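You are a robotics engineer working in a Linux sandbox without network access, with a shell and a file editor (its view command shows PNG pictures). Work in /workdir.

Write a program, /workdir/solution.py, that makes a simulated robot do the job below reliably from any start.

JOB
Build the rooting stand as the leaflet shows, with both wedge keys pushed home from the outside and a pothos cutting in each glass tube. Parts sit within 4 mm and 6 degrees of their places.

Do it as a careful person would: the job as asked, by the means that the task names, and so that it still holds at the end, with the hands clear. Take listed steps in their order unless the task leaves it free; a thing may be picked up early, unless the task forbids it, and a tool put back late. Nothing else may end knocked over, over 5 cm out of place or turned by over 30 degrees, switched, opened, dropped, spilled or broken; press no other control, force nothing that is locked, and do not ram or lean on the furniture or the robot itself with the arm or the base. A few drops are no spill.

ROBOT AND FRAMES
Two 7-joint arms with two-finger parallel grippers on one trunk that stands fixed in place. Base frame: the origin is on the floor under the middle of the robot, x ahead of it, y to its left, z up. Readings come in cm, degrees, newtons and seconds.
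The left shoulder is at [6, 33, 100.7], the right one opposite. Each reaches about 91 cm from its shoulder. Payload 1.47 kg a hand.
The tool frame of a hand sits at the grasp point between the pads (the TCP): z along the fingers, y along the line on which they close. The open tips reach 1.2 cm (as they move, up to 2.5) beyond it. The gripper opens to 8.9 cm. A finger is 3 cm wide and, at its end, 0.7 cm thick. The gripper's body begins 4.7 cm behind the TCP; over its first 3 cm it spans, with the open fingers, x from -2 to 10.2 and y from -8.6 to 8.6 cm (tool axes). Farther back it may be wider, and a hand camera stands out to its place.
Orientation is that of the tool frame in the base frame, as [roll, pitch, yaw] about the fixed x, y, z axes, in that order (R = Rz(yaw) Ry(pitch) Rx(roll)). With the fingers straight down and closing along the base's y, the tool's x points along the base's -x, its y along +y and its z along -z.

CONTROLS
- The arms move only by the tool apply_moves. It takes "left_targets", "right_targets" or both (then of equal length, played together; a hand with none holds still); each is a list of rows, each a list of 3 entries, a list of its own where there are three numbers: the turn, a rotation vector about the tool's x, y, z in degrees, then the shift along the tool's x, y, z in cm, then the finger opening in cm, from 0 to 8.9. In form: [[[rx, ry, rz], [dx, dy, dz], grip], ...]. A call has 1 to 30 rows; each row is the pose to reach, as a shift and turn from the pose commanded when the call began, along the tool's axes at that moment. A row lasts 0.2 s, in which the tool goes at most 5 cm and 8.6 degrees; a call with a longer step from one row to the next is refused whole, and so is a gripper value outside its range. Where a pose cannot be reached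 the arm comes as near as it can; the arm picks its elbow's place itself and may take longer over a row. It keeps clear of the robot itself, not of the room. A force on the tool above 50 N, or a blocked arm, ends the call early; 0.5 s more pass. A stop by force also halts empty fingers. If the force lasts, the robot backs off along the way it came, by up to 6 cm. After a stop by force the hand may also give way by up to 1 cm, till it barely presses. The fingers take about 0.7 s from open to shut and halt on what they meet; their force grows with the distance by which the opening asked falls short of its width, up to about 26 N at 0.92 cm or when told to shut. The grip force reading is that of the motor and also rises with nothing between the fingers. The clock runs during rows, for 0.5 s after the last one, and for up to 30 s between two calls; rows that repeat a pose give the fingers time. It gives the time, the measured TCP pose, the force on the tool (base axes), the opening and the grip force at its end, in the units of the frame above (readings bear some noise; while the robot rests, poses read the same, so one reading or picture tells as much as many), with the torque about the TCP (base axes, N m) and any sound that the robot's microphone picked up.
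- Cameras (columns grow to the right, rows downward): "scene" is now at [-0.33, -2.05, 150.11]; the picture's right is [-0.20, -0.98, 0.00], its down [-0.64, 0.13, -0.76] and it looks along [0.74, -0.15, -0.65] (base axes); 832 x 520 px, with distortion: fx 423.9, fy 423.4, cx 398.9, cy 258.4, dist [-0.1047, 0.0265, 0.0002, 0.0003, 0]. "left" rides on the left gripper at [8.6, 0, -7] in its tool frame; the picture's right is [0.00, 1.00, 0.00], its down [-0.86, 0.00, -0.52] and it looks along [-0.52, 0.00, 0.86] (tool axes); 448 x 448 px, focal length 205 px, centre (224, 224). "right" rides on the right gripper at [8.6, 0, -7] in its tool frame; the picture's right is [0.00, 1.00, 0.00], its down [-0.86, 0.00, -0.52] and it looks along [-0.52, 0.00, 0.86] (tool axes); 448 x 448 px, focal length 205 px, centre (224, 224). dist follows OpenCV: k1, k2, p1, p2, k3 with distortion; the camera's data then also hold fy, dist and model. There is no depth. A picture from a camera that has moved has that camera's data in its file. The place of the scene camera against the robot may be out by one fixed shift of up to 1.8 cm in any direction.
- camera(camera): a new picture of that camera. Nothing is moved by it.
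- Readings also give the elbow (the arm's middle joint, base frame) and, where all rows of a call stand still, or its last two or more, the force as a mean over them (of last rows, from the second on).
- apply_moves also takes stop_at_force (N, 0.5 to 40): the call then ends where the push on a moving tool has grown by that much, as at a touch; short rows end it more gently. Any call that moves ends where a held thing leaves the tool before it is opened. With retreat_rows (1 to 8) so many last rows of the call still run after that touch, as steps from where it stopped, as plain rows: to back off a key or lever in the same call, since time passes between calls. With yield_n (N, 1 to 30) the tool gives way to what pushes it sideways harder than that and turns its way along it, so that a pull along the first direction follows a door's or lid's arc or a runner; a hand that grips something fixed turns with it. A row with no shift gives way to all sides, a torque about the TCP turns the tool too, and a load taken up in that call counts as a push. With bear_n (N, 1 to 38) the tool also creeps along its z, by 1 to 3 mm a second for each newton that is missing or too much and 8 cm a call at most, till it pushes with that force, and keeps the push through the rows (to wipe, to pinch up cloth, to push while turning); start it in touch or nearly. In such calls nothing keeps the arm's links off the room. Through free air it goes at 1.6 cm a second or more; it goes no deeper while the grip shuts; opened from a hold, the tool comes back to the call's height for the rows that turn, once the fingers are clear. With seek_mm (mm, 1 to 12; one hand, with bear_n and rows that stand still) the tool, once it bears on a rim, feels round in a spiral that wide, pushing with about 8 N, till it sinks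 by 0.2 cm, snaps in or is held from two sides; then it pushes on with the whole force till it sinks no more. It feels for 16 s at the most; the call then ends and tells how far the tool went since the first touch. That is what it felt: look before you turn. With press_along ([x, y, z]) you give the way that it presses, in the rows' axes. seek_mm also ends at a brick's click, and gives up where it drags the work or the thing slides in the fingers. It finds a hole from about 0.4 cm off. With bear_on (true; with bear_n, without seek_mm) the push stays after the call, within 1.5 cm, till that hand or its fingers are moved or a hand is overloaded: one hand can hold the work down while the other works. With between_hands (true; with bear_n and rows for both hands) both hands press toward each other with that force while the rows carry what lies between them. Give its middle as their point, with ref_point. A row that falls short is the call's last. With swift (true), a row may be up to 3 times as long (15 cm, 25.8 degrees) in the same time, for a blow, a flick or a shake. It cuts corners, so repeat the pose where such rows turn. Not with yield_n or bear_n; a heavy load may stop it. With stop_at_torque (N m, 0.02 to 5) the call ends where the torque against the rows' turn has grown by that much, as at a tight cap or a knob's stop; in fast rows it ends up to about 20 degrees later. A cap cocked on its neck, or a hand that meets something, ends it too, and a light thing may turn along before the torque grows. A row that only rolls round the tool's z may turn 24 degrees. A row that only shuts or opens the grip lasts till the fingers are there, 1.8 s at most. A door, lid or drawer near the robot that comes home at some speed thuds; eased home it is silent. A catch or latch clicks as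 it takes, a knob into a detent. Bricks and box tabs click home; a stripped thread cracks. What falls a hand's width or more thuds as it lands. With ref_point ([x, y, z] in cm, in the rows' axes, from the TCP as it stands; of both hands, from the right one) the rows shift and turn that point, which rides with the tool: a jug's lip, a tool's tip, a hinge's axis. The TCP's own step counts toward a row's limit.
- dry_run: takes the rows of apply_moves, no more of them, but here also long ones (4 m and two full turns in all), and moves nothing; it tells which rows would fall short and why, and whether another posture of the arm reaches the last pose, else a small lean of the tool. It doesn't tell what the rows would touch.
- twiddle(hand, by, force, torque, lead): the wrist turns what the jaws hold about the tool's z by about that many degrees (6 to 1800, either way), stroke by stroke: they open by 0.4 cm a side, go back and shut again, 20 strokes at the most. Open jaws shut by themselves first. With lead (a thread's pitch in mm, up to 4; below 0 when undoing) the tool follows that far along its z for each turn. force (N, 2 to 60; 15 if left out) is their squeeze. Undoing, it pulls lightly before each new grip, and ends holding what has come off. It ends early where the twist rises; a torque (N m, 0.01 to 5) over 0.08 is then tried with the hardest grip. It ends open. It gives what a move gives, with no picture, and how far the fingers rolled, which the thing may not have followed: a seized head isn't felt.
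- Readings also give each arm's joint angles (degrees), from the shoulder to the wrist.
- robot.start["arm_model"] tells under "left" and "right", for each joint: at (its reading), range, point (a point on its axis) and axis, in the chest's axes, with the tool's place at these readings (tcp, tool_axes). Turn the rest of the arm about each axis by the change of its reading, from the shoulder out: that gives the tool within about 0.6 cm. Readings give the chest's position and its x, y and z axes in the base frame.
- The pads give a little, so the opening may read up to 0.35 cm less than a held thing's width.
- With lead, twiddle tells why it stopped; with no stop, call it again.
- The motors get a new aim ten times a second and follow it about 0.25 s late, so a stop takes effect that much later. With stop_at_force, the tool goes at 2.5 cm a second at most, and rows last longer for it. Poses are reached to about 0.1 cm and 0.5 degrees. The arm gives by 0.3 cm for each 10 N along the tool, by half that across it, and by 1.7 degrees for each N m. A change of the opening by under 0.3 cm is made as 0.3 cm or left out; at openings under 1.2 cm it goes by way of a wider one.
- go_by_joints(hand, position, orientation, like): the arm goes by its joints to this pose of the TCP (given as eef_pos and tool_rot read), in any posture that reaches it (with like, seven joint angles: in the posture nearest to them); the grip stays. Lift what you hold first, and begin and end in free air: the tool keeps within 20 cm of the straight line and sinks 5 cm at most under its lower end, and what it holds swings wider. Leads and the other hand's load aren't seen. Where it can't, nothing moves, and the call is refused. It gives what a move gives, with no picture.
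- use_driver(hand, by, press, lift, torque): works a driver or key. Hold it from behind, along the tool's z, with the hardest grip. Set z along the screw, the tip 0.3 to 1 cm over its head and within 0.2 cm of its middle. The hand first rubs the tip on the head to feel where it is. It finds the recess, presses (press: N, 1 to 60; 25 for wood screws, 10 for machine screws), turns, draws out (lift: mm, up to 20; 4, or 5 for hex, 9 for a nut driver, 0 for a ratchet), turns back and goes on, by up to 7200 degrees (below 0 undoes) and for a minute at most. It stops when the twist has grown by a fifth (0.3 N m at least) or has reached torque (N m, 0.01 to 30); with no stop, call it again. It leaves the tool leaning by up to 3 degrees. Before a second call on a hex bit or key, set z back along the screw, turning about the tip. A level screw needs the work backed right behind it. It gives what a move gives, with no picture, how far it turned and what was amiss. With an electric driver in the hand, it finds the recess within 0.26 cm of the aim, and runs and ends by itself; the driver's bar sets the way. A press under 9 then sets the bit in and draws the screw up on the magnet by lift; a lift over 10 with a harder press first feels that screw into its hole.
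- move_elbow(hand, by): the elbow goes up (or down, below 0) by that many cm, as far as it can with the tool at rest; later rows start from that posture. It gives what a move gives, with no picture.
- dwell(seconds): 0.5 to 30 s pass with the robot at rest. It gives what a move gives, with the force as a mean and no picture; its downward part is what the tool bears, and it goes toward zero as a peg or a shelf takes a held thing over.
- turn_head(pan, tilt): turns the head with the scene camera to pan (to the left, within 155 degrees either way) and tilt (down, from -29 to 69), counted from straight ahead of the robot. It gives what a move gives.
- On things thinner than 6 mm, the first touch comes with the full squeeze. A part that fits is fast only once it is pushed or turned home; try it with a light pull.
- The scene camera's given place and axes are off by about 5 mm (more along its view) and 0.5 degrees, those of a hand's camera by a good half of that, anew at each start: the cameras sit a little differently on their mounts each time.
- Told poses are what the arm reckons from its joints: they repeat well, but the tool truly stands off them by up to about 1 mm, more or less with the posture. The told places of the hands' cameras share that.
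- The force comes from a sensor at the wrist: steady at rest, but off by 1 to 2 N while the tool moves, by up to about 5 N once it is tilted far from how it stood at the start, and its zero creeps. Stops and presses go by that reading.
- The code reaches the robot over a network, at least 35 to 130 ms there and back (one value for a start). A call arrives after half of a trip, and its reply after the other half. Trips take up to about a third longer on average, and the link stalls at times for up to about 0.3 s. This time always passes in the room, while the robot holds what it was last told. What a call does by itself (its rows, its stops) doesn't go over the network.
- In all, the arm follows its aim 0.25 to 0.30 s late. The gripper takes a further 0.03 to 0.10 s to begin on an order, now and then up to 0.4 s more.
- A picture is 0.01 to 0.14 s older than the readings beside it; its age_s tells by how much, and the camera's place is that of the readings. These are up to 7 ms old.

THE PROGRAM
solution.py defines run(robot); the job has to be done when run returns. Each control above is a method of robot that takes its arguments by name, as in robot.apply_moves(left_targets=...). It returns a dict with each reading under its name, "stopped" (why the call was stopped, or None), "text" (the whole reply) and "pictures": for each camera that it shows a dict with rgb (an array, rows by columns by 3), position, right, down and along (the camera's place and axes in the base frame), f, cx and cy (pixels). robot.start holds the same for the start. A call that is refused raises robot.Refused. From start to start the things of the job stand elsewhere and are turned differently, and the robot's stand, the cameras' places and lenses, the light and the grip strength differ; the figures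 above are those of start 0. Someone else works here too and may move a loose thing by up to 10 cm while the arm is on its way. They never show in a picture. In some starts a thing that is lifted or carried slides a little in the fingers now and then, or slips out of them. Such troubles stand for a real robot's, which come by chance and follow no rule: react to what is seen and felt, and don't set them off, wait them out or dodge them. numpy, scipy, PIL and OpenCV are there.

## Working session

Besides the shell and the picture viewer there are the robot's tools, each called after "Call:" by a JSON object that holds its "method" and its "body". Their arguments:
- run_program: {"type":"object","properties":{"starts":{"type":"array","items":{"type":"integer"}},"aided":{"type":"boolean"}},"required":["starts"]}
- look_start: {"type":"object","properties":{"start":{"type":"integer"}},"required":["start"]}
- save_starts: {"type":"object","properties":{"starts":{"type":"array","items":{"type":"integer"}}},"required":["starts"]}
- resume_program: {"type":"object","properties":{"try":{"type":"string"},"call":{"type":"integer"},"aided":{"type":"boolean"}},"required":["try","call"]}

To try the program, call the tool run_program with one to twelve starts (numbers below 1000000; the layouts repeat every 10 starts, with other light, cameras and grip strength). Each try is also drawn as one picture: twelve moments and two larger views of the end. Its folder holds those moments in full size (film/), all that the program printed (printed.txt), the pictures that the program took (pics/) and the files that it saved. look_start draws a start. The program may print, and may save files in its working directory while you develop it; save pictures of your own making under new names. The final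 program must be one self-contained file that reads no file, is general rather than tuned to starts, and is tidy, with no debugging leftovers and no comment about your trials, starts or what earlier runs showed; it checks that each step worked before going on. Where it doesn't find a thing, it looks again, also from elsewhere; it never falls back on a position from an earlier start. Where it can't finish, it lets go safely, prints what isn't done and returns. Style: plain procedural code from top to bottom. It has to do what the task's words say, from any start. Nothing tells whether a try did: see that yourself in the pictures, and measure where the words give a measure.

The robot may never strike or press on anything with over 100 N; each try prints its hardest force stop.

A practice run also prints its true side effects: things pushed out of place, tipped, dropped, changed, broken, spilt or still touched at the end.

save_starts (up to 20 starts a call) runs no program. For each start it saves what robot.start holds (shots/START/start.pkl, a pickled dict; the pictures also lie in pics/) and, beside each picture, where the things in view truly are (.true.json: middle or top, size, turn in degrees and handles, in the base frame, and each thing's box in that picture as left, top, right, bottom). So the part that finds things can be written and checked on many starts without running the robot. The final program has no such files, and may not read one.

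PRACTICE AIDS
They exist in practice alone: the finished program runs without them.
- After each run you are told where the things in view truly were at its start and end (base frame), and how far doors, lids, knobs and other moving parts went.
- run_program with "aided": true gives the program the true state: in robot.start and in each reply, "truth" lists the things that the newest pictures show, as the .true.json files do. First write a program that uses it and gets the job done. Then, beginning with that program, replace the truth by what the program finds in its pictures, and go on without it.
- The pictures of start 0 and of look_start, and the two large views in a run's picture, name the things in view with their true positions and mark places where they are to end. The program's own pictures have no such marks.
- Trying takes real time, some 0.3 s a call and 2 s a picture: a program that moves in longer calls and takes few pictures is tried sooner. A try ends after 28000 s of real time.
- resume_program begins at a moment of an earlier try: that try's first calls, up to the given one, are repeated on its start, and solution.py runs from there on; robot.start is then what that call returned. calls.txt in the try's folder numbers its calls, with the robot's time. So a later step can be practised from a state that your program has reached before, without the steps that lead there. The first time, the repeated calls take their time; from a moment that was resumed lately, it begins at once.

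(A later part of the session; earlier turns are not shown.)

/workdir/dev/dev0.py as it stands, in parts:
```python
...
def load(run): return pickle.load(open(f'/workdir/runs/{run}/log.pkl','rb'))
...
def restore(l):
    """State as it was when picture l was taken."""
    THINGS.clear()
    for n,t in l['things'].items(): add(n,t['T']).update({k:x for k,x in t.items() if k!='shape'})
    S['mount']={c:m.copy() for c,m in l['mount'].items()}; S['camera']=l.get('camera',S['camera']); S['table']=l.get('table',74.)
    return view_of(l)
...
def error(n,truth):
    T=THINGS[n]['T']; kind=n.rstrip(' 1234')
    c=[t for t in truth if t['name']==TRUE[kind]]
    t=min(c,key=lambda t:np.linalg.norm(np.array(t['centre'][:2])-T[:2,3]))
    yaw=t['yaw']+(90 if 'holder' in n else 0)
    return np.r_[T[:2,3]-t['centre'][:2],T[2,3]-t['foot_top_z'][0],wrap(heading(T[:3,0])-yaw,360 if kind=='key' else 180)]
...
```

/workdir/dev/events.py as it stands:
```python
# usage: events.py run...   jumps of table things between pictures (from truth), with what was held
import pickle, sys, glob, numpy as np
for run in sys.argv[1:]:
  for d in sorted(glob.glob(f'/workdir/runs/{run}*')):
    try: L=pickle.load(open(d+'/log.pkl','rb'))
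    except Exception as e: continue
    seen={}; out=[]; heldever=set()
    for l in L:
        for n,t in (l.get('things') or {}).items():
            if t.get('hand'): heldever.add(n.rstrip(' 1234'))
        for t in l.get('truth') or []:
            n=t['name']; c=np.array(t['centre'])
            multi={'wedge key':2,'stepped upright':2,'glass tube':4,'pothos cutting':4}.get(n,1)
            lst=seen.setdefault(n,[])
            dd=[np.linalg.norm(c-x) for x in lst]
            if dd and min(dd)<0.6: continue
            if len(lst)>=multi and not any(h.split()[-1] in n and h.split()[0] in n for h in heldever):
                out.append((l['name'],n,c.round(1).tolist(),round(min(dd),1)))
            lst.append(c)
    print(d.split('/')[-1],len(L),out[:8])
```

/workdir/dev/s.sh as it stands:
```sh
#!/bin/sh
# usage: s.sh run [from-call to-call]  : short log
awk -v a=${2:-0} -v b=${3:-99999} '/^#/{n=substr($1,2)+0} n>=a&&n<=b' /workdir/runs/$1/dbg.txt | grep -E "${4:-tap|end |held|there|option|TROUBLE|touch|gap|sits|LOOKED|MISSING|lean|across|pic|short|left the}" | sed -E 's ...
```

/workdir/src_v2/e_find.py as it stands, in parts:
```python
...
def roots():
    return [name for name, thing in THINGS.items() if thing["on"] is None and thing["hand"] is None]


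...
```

```bash
cd /workdir && for r in runs/01[347]*; do echo -n "$r: "; grep touch $r/dbg.txt | sed -E 's/ +/ /g' | tr '\n' ' '; python3 -c "
import pickle,numpy as np
np.set_printoptions(precision=2,suppress=True,linewidth=200)
L=pickle.load(open('$r/log.pkl','rb')); l=[l for l in L if 'bare' in l['state']][0]
print('table %.2f'%l['table'],l['mount']['left'],l['mount']['right'])"; done; python3 - <<'E'
exec(open('/workdir/dev/dev0.py').read())
for run in ('017_start62','017_start69','017_start68','017_start66'):
    L=load(run); l=[l for l in L if 'bare' in l['state']][0]; restore(l); tr=[t for x in L[:9] for t in x['truth'] or []]
    print(run,[(n,error(n,tr).round(2).tolist(),round(l['things'][n]['match'],2)) for n in roots() if 'holder' not in n])
E
```

```text
runs/013_start40:  touch key 2 [2.93 0.00 -0.12]  touch key 1 [2.92 -0.02 -0.16] table 73.97 [-0.01 -0.25 -0.43 -0.09  0.07 -0.04] [ 0.55 -0.07 -0.08 -0.23  0.11 -0.06]
runs/013_start41: table 73.99 [ 0.05  0.12  0.61 -0.02 -0.03  0.23] [ 0.26 -0.04  0.07  0.03  0.18  0.41]
runs/013_start43:  touch key 2 [2.82 0.01 0.11]  touch key 1 [2.85 -0.03 -0.13] table 74.00 [-0.2   0.25  0.33  0.07 -0.43  0.2 ] [-0.11 -0.09 -0.15 -0.24  0.    0.13]
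runs/013_start44: table 73.96 [-0.11  0.29  0.28  0.2  -0.16  0.39] [-0.17 -0.18  0.01 -0.31  0.    0.02]
runs/013_start45:  touch key 2 [2.87 0.02 -0.07]  touch key 1 [2.86 -0.01 -0.12] table 74.01 [ 0.03 -0.01  0.09 -0.07  0.06  0.13] [-0.21 -0.47 -0.06  0.03  0.19  0.28]
runs/014_start42: table 73.73 [-0.08  0.15 -0.18  0.19  0.21 -0.22] [ 0.05  0.05  0.45 -0.37 -0.42  0.09]
runs/014_start46: table 74.11 [-0.08  0.43  0.7  -0.01 -0.1   0.15] [ 0.15  0.1   0.41  0.2  -0.21  0.  ]
runs/014_start47:  touch key 2 [2.94 0.03 -0.10]  touch key 1 [2.93 -0.01 -0.16] table 74.13 [ 0.28 -0.11 -0.24 -0.16  0.13 -0.22] [ 0.18 -0.04 -0.32  0.1   0.11 -0.09]
runs/014_start48: table 73.87 [ 0.07  0.1   0.61  0.09  0.01 -0.07] [-0.07 -0.08  0.06 -0.12  0.14  0.08]
runs/014_start49:  touch key 2 [2.92 0.02 -0.10]  touch key 1 [2.88 -0.01 -0.10] table 73.97 [-0.52 -0.14 -0.12  0.23  0.01  0.14] [ 0.29 -0.08  0.01  0.3  -0.29  0.14]
runs/014_start51:  touch key 2 [2.86 0.02 0.11]  touch key 1 [2.88 0.01 -0.17] table 73.93 [-0.42  0.03  0.06  0.06  0.05 -0.1 ] [ 0.22 -0.02 -0.31  0.2  -0.12  0.03]
runs/014_start54:  touch key 2 [2.93 0.04 -0.12]  touch key 1 [2.93 -0.03 -0.16] table 74.00 [-0.28  0.13 -0.04  0.11 -0.04  0.11] [ 0.05 -0.24 -0.31 -0.37 -0.08  0.17]
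runs/017_start62:  touch key 2 [2.90 0.05 0.19]  touch key 1 [2.93 0.05 0.27] table 74.05 [-0.42  0.11  0.02  0.45 -0.2  -0.19] [-0.13  0.06  0.36 -0.03  0.07 -0.  ]
runs/017_start66: table 74.06 [ 0.19 -0.19 -0.27 -0.    0.02  0.12] [-0.07  0.13 -0.4  -0.05  0.11  0.22]
runs/017_start68:  touch key 2 [2.86 0.08 0.16] table 74.07 [-0.04  0.13  0.31 -0.14  0.03  0.39] [-0.11 -0.19  0.59 -0.13  0.22  0.05]
runs/017_start69:  touch key 1 [2.87 0.05 -0.07] table 73.99 [-0.39 -0.23 -0.39 -0.2  -0.16  0.22] [ 0.05 -0.31  0.42 -0.03  0.3  -0.06]
017_start62 [('base', [0.04, 0.05, 0.04, 0.32], 0.9), ('wide rail', [-0.02, -0.0, 0.06, -0.02], 0.86), ('long rail', [0.08, 0.0, 0.08, 0.04], 0.97), ('block', [0.06, 0.03, 0.05, 0.63], 0.91), ('key 1', [0.01, 0.08, 0.07, 0.13], 0.86), ('key 2', [24.32, -60.27, 0.05, -167.89], 0.23)]
017_start69 [('base', [0.06, -0.05, -0.02, -0.06], 0.94), ('wide rail', [-0.01, -0.01, 0.01, -0.45], 0.88), ('long rail', [0.05, -0.06, 0.01, -0.19], 0.97), ('block', [0.06, 0.05, -0.03, -0.42], 0.92), ('key 1', [0.01, 0.1, -0.03, 0.47], 0.88), ('key 2', [0.02, -0.0, 0.01, 0.54], 0.9)]
017_start68 [('base', [-0.01, -0.03, 0.08, 0.37], 0.97), ('wide rail', [0.05, 0.04, 0.09, 0.26], 0.93), ('long rail', [0.01, 0.03, 0.09, -0.33], 0.99), ('block', [0.01, 0.03, 0.05, 0.14], 0.96), ('key 1', [0.0, -0.01, 0.1, -0.11], 0.9), ('key 2', [0.03, 0.03, 0.06, -0.84], 0.89)]
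017_start66 [('base', [0.02, 0.05, 0.07, -0.23], 0.95), ('wide rail', [-0.05, 0.0, 0.1, -0.01], 0.94), ('long rail', [0.02, 0.03, 0.08, 0.3], 0.98), ('block', [0.02, 0.12, 0.06, -0.4], 0.96), ('key 1', [-0.07, 0.14, 0.07, 0.38], 0.92), ('key 2', [-0.07, 0.09, 0.06, 0.28], 0.85)]
```

```bash
cd /workdir && dev/s.sh 017_start69 0 999 | grep -v "tap\|option\|across" | cut -c1-150 | head -90; python3 dev/events.py 017
```

```text
#33 l009 there? long rail 0.95 0.95 292 1 [-0.13 0.03 -0.01] -0.08
 MISSING base 0.08 71
#38 l010 #41 l011 #44 l012 LOOKED FOR base False [0.91, 0.35, 0.33, 0.32, 0.18] [69.67 4.41 73.99]
TROUBLE the base has been moved
#49 l013 there? base 0.97 0.97 244 1 [-0.07 0.06 -0. ] 0.05
#51 l014 there? base 0.88 0.88 160 1 [-0.01 -0.01 -0.03] 0.01
#57 l015 there? base 0.97 0.97 245 1 [-0.1 -0.02 -0. ] -0.23
#61 l016 there? long rail 0.94 0.94 294 1 [ 0.01 0.03 -0. ] 0.10
#63 l017 there? long rail 0.95 0.95 183 1 [-0.01 -0.02 0.04] 0.03
#66 l018 held long rail [0.95 0.89 0.87 0.33 0.30 0.26 0.24 0.20] 210 [0.03 0.04 -0.15] [0.01 -0.06 0.06]
#68 l019 held long rail [0.95 0.88 0.86 0.28 0.28 0.26 0.16 0.11] 206 [0.00 0.00 -0.00] [0.00 -0.00 0.04]
#73 l020 there? long rail 0.97 0.97 292 1 [-0.01 0.04 0.07] -0.06
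#78 l021 lean? upright 1 [0.86 -0.15 0.02 -0.01 -0.05] False
 there? upright 1 0.73 0.88 81 1 [ 0. -0.1 -0.01] 0.74
#80 l022 there? upright 1 0.70 0.50 49 1 [-0.09 0.02 -0.03] -0.63
#83 l023 #84 r024 held upright 1 [0.68 0.61 0.55 0.51 0.49 0.51 0.44 0.45] 143 [0.01 -0.06 0.08] [0.01 0.00 -0.00]
#86 l025 there? base 0.83 0.83 203 1 [-0. 0.03 -0.02] -0.03
#87 r026 held upright 1 [0.73 0.64 0.62 0.37 0.38 0.32 0.32 0.29] 143 [0.01 0.01 -0.07] [-0.06 0.04 0.00]
 end upright 1 [0.01 -0.05 -0.03] [-0.12 0.07 -0.14]
#94 l027 there? base 0.94 0.94 230 1 [ 0. -0.02 0.01] -0.01
 sits upright 1 [0.79 0.60 0.50 0.44] [-0.04 0.03 0.03]
#98 l028 lean? upright 2 [0.77 -0.14 -0.05 -0.07 -0.11] False
 there? upright 2 0.86 0.79 62 1 [ 0.09 -0.11 -0.01] -0.11
#100 l029 there? upright 2 0.85 0.78 96 1 [ 0.02 0.03 -0.06] 0.20
#103 l030 #104 r031 held upright 2 [0.84 0.80 0.68 0.63 0.62 0.47 0.44 0.48] 158 [0.01 0.07 -0.07] [-0.07 -0.01 0.02]
#106 l032 there? base 0.77 0.77 200 1 [ 0.04 -0.13 -0.02] -0.00
#107 r033 held upright 2 [0.72 0.63 0.51 0.54 0.48 0.41 0.45 0.37] 154 [-0.00 -0.04 0.04] [0.03 -0.06 -0.01]
 end upright 2 [0.04 -0.02 -0.07] [-0.05 -0.03 -0.18]
#114 l034 there? base 0.91 0.91 211 1 [ 0.01 -0.01 -0.04] 0.05
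 sits upright 2 [0.82 0.63 0.45 0.42] [0.01 0.05 -0.01]
#119 l035 there? wide rail 0.87 0.87 295 1 [-0.06 0.02 0.04] -0.00
#121 l036 there? wide rail 0.78 0.78 208 1 [-0.02 -0.01 0.06] 0.05
#124 l037 held wide rail [0.94 0.87 0.85 0.24 0.31 0.21 0.20 0.12] 190 [0.00 0.04 -0.13] [0.02 -0.11 -0.05]
#126 l038 there? base 0.80 0.80 157 1 [-0.05 0.08 -0.02] -0.05
 held wide rail [0.94 0.87 0.85 0.26 0.25 0.19 -0.01 0.11] 186 [-0.00 -0.01 -0.00] [0.03 -0.02 0.00]
 end wide rail [0.03 0.02 0.05] [-0.03 -0.08 0.14]
#136 l039 there? base 0.72 0.72 123 1 [-0. -0.01 0.05] -0.02
 sits wide rail [0.78 0.44 0.46 0.27] [0.01 -0.00 -0.01]
#140 l040 there? long rail 0.97 0.97 292 1 [ 0.01 -0.03 0.06] 0.03
#142 l041 there? long rail 0.95 0.95 182 1 [-0.01 -0.02 0.06] -0.02
#145 l042 held long rail [0.96 0.89 0.87 0.87 0.27 0.24 0.18 0.19] 208 [-0.01 0.05 -0.14] [0.02 -0.14 -0.02]
#147 l043 there? base 0.73 0.73 85 1 [0.04 0.02 0.02] 0.03
 held long rail [0.94 0.87 0.85 0.26 0.26 0.24 0.17 0.03] 199 [0.01 -0.01 -0.01] [-0.00 0.01 0.01]
 end long rail [0.02 -0.02 0.15] [0.08 -0.19 0.12]
#155 l044 there? base 0.61 0.61 49 7 [ 0.04 -0.05 0.13] -0.06
 sits long rail [0.86 0.27 0.35 0.13] [0.00 0.01 0.01]
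#160 l045 there? key 1 0.74 0.74 64 1 [ 0.02 -0.05 -0.01] -0.17
#162 l046 there? key 1 0.78 0.78 68 1 [-0.01 -0.02 -0.05] -0.41
#165 l047 held key 1 [0.73 0.56 0.61 0.23 0.20 0.25 0.09 0.15] 60 [0.16 0.03 -0.17] [0.01 0.01 -0.03]
#167 l048 held key 1 [0.71 0.75 0.30 0.24 0.28 0.19 0.10 0.12] 62 [0.01 -0.01 -0.10] [0.00 2.15 0.01]
#172 l049 there? key 1 0.86 0.86 65 1 [-0.05 0.25 -0.03] 0.35
#178 r050 there? key 1 0.71 0.71 51 1 [ 0.22 0.01 -0.01] 0.21
#180 r051 there? key 1 0.85 0.85 47 1 [-0.02 -0.04 -0.04] -0.45
#183 r052 held key 1 [0.86 0.74 0.69 0.42 0.37 0.42 0.39 0.21] 41 [-0.02 0.05 -0.11] [0.01 -0.01 -0.01]
#185 r053 there? base 0.83 0.83 92 1 [0.05 0.04 0.14] 0.16
 held key 1 [0.83 0.72 0.53 0.45 0.43 0.10 0.10 0.12] 16 [-0.00 -0.01 0.07] [-0.00 -0.01 0.01]
#187 r054 there? base 0.83 0.83 94 1 [-0. 0.03 0.13] -0.02
 touch key 1 [2.87 0.05 -0.07]
 end key 1 0 [1.13 -0.07 -0.01] [0.00 -0.10 0.00]
#197 r055 there? base 0.75 0.75 58 1 [-0.06 0.06 0.21] 0.08
 gap key 1 [0.30 0.27 0.51 0.75 0.33 0.26 0.29 0.30] 68 [1.21 -0.11 0.00]
#204 r056 there? base 0.71 0.71 58 1 [ 0.01 -0.03 0.2 ] -0.21
 gap key 1 [0.87 0.53 0.38 0.41 0.35 0.28 0.27 0.32] 48 [0.07 -0.11 0.00]
#209 l057 there? key 2 0.92 0.92 90 1 [-0.02 -0.1 -0.03] -0.48
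#211 l058 there? key 2 0.75 0.75 68 1 [-0.01 0.04 -0.03] -0.39
#214 l059 held key 2 [0.67 0.65 0.44 0.33 0.26 0.19 0.18 0.18] 60 [0.13 0.02 -0.12] [-0.00 0.01 -0.00]
#216 l060 there? base 0.36 0.33 32 7 [-0.07 0. -0.03] -0.50
#220 r061 #222 r062 #225 r063 LOOKED FOR base False [0.78, 0.25, 0.25, 0.24, 0.19] [71.85 8.28 74.08]
#227 l064 there? base 0.40 0.22 32 7 [-0.12 -0.06 0.01] -0.55
#231 r065 #233 r066 #236 r067 LOOKED FOR base False [0.78, 0.26, 0.25, 0.19, 0.19] [71.84 8.29 74.09]
#238 l068 there? base 0.40 0.18 49 7 [-0.12 -0.04 0.02] -0.65
#242 r069 #244 r070 #247 r071 LOOKED FOR base False [0.8, 0.27, 0.25, 0.19, 0.19] [71.85 8.29 74.09]
TROUBLE the stand does not show where it should
#249 l072 there? base 0.35 0.18 49 7 [-0.13 -0.06 0.01] -0.54
#253 r073 #255 r074 #258 r075 LOOKED FOR base False [0.8, 0.24, 0.23, 0.23, 0.21] [71.83 8.30 74.09]
#260 l076 there? base 0.41 0.17 49 7 [-0.1 -0.06 0.01] -0.57
#264 r077 #266 r078 #269 r079 LOOKED FOR base False [0.78, 0.26, 0.22, 0.22, 0.19] [71.85 8.30 74.09]
#271 l080 there? base 0.40 0.16 49 7 [-0.11 -0.03 0.04] -0.61
#275 r081 #277 r082 #280 r083 LOOKED FOR base False [0.78, 0.28, 0.26, 0.25, 0.22] [71.83 8.29 74.09]
TROUBLE the stand does not show where it should
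#282 l084 held key 2 [0.65 0.66 0.37 0.27 0.27 0.32 0.14 0.15] 60 [-0.00 -0.00 -0.09] [0.00 2.46 0.01]
#315 l091 there? key 2 0.84 0.84 64 1 [ 0. -0.16 -0.02] 0.15
#317 l092 there? key 2 0.78 0.78 68 1 [ 0.01 0.05 -0.03] -0.51
#320 l093 held key 2 [0.66 0.62 0.39 0.26 0.28 0.16 0.15 0.16] 60 [0.05 0.00 -0.03] [-0.00 0.01 0.01]
#322 l094 there? base 0.43 0.18 32 7 [-0.09 -0.01 -0.03] -0.41
#325 r095 #327 r096 #330 r097 LOOKED FOR base False [0.78, 0.2, 0.2, 0.19, 0.19] [71.84 8.27 74.09]
#332 l098 there? base 0.39 0.20 49 7 [-0.12 0.02 0. ] -0.53
#336 r099 #338 r100 #341 r101 LOOKED FOR base False [0.78, 0.25, 0.25, 0.24, 0.24] [71.85 8.29 74.08]
#343 l102 there? base 0.37 0.21 48 7 [-0.1 -0.02 0.05] -0.53
#347 r103 #349 r104 #352 r105 LOOKED FOR base False [0.79, 0.25, 0.25, 0.23, 0.23] [71.84 8.28 74.10]
017_start62 124 []
017_start66 104 [('037', 'wide rail', [58.2, 2.9, 74.6], np.float64(0.6)), ('042', 'wide rail', [58.8, 2.7, 74.6], np.float64(0.6)), ('047', 'wide rail', [60.2, 2.4, 74.6], np.float64(1.4)), ('052', 'wide rail', [60.9, 2.2, 74.6], np.float64(0.7)), ('057', 'wide rail', [61.5, 2.1, 74.6], np.float64(0.6)), ('078', 'wide rail', [62.3, 1.8, 74.6], np.float64(0.9)), ('082', 'wide rail', [62.9, 1.5, 74.6], np.float64(0.7)), ('085', 'stand base', [71.9, 7.3, 75.2], np.float64(0.7))]
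017_start68 78 []
017_start69 153 [('009', 'stand base', [69.7, 4.4, 75.2], np.float64(4.4))]
```

```bash
cd /workdir && dev/s.sh 017_start68 100 235 "tap|end |held|there|TROUBLE|touch|gap|sits|pic|grip r|move r" 150 | tail -62; python3 - <<'E'
import pickle
L=pickle.load(open('/workdir/runs/017_start68/log.pkl','rb'))
for t in L[60]['truth']:
    if 'rail' in t['name'] or 'key' in t['name'] or 'upright' in t['name']: print(t)
E
```

```text
#142 l042 there? base 0.83 0.83 38 1 [-0. -0.03 0.06] -0.06
 held long rail [0.97 0.91 0.89 0.34 0.34 0.31 0.13 0.13] 196 [-0.00 -0.00 0.00] [0.01 -0.02 -0.02]
 tap long rail 4.300000000000001 (0, 0) [0.02 -0.01 3.78] [-0.17 -0.04 0.06]
 end long rail [0.03 0.00 0.11] [-0.10 -0.04 0.13]
#150 l043 there? base 0.81 0.81 45 1 [ 0. -0. 0.14] 0.08
 sits long rail [0.93 0.37 0.43 0.26] [0.00 0.00 0.00]
#155 l044 there? key 2 0.86 0.86 68 1 [-0.05 -0.08 -0.02] 0.23
#157 l045 there? key 2 0.77 0.77 68 1 [-0.03 0.2 0.04] -0.00
#160 l046 held key 2 [0.78 0.68 0.51 0.23 0.20 0.18 0.23 0.17] 65 [0.20 0.00 -0.09] [0.00 0.01 -0.00]
#162 l047 held key 2 [0.83 0.68 0.32 0.16 0.25 0.20 0.18 0.20] 68 [-0.01 0.01 0.01] [0.01 0.02 -0.01]
#167 l048 there? key 2 0.75 0.75 68 1 [-0.06 0.01 -0.01] 0.82
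#171 251.3 grip r 2.6 -> 2.55 0.0 [0.1 0.3 0.2] 
#172 253.4 move r [55.29 -0.22 83.89] e [-0.03 0.02 0.06] [0.1 -0.1 0.0] F [0.1 0.8 0.6] [-0.10 0.01 0.00] w 2.55 elb 123 
#173 r049 there? key 2 0.86 0.86 64 1 [ 0.1 0.08 -0.03] -1.34
#174 256.9 move r [55.34 -0.14 76.87] e [-0.02 -0.04 -0.01] [0.1 0.0 -0.1] F [-0.1 0.5 0.3] [-0.07 -0.02 0.01] w 2.55 elb 120 
#175 r050 there? key 2 0.70 0.70 68 1 [-0. 0.02 0.01] -0.49
#176 258.2 grip r 0.0 -> 1.19 19.9 [0.1 0.4 0.5] 
#177 259.4 move r [55.32 -0.18 79.36] e [-0.02 -0.01 0.03] [0.0 0.0 0.0] F [-0.3 0.3 0.2] [-0.05 -0.05 0.00] w 1.19 elb 121 
#178 r051 held key 2 [0.54 0.60 0.32 0.32 0.21 0.25 0.09 0.10] 60 [-0.09 0.06 -0.03] [0.02 2.91 -0.02]
#179 264.3 move r [69.84 -16.22 90.95] e [0.04 0.01 0.01] [-0.0 0.0 -0.0] F [0.1 0.2 0.9] [-0.03 0.02 0.00] w 1.19 elb 118 
#180 r052 there? base 0.66 0.36 34 7 [0.09 0.14 0.13] 0.06
 held key 2 [0.63 0.53 0.46 0.20 0.16 0.13 0.02 0.09] 32 [0.06 0.01 -0.04] [0.01 0.00 -0.00]
#181 265.7 move r [69.87 -14.43 90.49] e [-0.01 0.04 0.04] [0.0 0.0 -0.0] F [0.0 0.4 0.2] [-0.06 0.00 0.00] w 1.19 elb 117 
#182 r053 there? base 0.69 0.69 24 1 [-0.01 0.01 0.16] -0.02
#183 268.1 move r [69.82 -14.44 89.30] e [0.08 0.04 0.66] [0.0 0.0 -0.1] F [-0.2 0.5 0.8] [-0.04 -0.05 0.00] w 1.19 [19 45 -4 63 0 73 -76] elb 117 sto
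 touch key 2 [2.86 0.08 0.16]
#184 269.3 move r [69.82 -14.44 90.06] e [-0.11 -0.08 -0.02] [-0.1 0.1 -0.1] F [0.1 0.4 0.1] [-0.05 0.01 0.00] w 1.19 elb 117 
#185 272.5 move r [69.75 -12.64 90.06] e [-0.07 -0.04 -0.01] [0.0 0.0 -0.1] F [0.5 0.5 0.0] [-0.06 -0.02 -0.02] w 1.19 elb 117 
 end key 2 0 [1.14 -0.07 0.25] [0.40 0.10 -0.10]
#186 273.5 grip r 2.6 -> 2.55 0.1 [-0.1 0.5 0.1] 
#187 275.1 move r [69.74 -12.30 97.05] e [-0.12 -0.03 0.01] [0.0 0.0 -0.1] F [0.0 0.3 0.1] [-0.05 0.01 0.00] w 2.55 elb 117 
#188 276.7 move r [69.12 -12.50 99.02] e [-0.09 -0.06 -0.12] [-0.1 0.0 -0.1] F [0.1 0.3 0.5] [-0.03 0.02 0.00] w 2.55 elb 117 
#190 281.4 grip r 6.0 -> 5.95 0.1 [-0.1 0.6 0.0] 
#191 282.4 move r [69.96 -9.87 95.44] e [-0.02 -0.06 -0.04] [0.2 0.0 -0.1] F [-0.5 0.6 0.2] [-0.09 -0.07 -0.02] w 5.95 elb 122 
#192 r054 there? base 0.77 0.77 58 1 [ 0.02 -0.2 0.19] -0.02
 gap key 2 [0.31 0.32 0.47 0.81 0.30 0.32 0.33 0.32] 66 [1.18 -0.17 0.00]
#193 283.3 grip r 5.94 -> 5.95 0.0 [-0.2 0.4 0.3] 
#194 285.9 move r [71.33 -10.02 90.63] e [0.04 -0.05 -0.07] [0.2 0.0 -0.1] F [0.0 0.5 0.2] [-0.07 -0.01 -0.02] w 5.95 elb 121 
#195 287.3 grip r 4.26 -> 4.23 0.1 [0.0 0.4 0.2] 
#196 288.5 grip r 0 -> 1.23 19.7 [0.0 3.0 0.4] 
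#197 289.5 grip r 2.13 -> 2.17 0.2 [-0.3 0.4 0.4] 
#198 290.7 move r [70.04 -10.08 95.46] e [-0.06 0.01 -0.06] [0.0 -0.1 -0.0] F [-0.2 0.2 0.1] [-0.02 -0.03 -0.02] w 2.17 elb 122 
#199 r055 there? base 0.75 0.75 58 1 [ 0. -0. 0.15] -0.14
 gap key 2 [0.42 0.36 0.38 0.60 0.51 0.41 0.40 0.43] 49 [1.18 0.06 -0.00]
TROUBLE the key 2 is not home
#200 292.1 grip r 6.0 -> 5.95 0.1 [-0.2 0.3 0.0] 
#201 292.8 move r [70.01 -10.07 95.42] e [-0.01 0.00 -0.02] [0.0 -0.0 0.1] F [-0.1 0.4 0.1] [-0.04 -0.02 -0.02] w 5.95 elb 122 
#202 r056 there? base 0.72 0.72 58 1 [-0.02 -0. 0.14] 0.01
 gap key 2 [0.25 0.29 0.29 0.62 0.44 0.40 0.36 0.33] 67 [1.13 0.08 -0.00]
#203 293.8 grip r 5.84 -> 5.95 0.0 [0.0 0.1 0.1] 
#204 296.4 move r [71.30 -10.04 90.59] e [0.01 0.02 0.01] [0.0 -0.0 0.1] F [-0.1 0.3 0.4] [-0.05 -0.01 -0.02] w 5.95 elb 120 
#205 297.8 grip r 4.21 -> 4.17 0.0 [-0.1 0.5 0.2] 
#206 299.0 grip r 0 -> 1.23 20.1 [-0.1 3.1 0.4] 
#207 299.9 grip r 2.13 -> 2.17 0.3 [-0.1 0.4 0.0] 
#208 301.3 move r [70.01 -10.09 95.42] e [-0.02 0.01 0.01] [0.1 -0.1 0.1] F [-0.4 0.6 0.2] [-0.08 -0.06 -0.02] w 2.17 elb 122 
#209 r057 there? base 0.73 0.73 58 1 [0.03 0.01 0.14] -0.04
 gap key 2 [0.45 0.26 0.39 0.54 0.32 0.49 0.46 0.36] 50 [1.10 0.08 -0.00]
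TROUBLE the key 2 is not home
#210 302.4 move r [70.01 -10.09 99.00] e [-0.03 0.02 0.01] [0.2 -0.1 0.1] F [-0.2 0.6 -0.3] [-0.07 -0.04 -0.03] w 2.17 elb 123 
#215 l058 #219 l059 #223 l060 #227 326.9 grip r 8.9 -> 8.86 0.0 [-0.2 0.6 0.0] 
#228 r061 #230 r062 #232 331.3 move r [60.33 -5.35 97.56] e [-0.02 0.00 -0.01] [0.1 0.0 0.1] F [0.5 0.3 -0.4] [-0.01 0.05 0.02] w 8.86 elb 128 
#233 r063 #234 332.6 move r [60.33 -5.35 99.00] e [0.01 0.01 0.03] [0.1 -0.0 0.0] F [0.4 0.5 0.1] [-0.07 0.04 0.01] w 8.86 elb 128 
{'name': 'stepped upright', 'centre': [68.7, 13.1, 82.4], 'size': [1.2, 5.2, 14.9], 'yaw': -88.0, 'tilt': 0, 'foot_top_z': [74.9, 89.8]}
{'name': 'wedge key', 'centre': [69.6, -10.5, 88.1], 'size': [4.0, 1.2, 2.4], 'yaw': -92.0, 'tilt': 0, 'foot_top_z': [86.9, 89.3]}
{'name': 'stepped upright', 'centre': [69.6, -9.2, 82.3], 'size': [1.2, 5.2, 14.9], 'yaw': -88.0, 'tilt': 0, 'foot_top_z': [74.9, 89.8]}
{'name': 'wedge key', 'centre': [61.1, 19.7, 75.2], 'size': [4.0, 1.2, 2.4], 'yaw': 87.0, 'tilt': 0, 'foot_top_z': [74.0, 76.4]}
{'name': 'wide rail', 'centre': [69.2, 1.9, 80.6], 'size': [27.0, 5.6, 1.3], 'yaw': -88.0, 'tilt': 0, 'foot_top_z': [79.9, 81.2]}
{'name': 'long rail', 'centre': [69.2, 1.9, 86.3], 'size': [31.2, 4.6, 1.3], 'yaw': -88.0, 'tilt': 0, 'foot_top_z': [85.6, 86.9]}
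```

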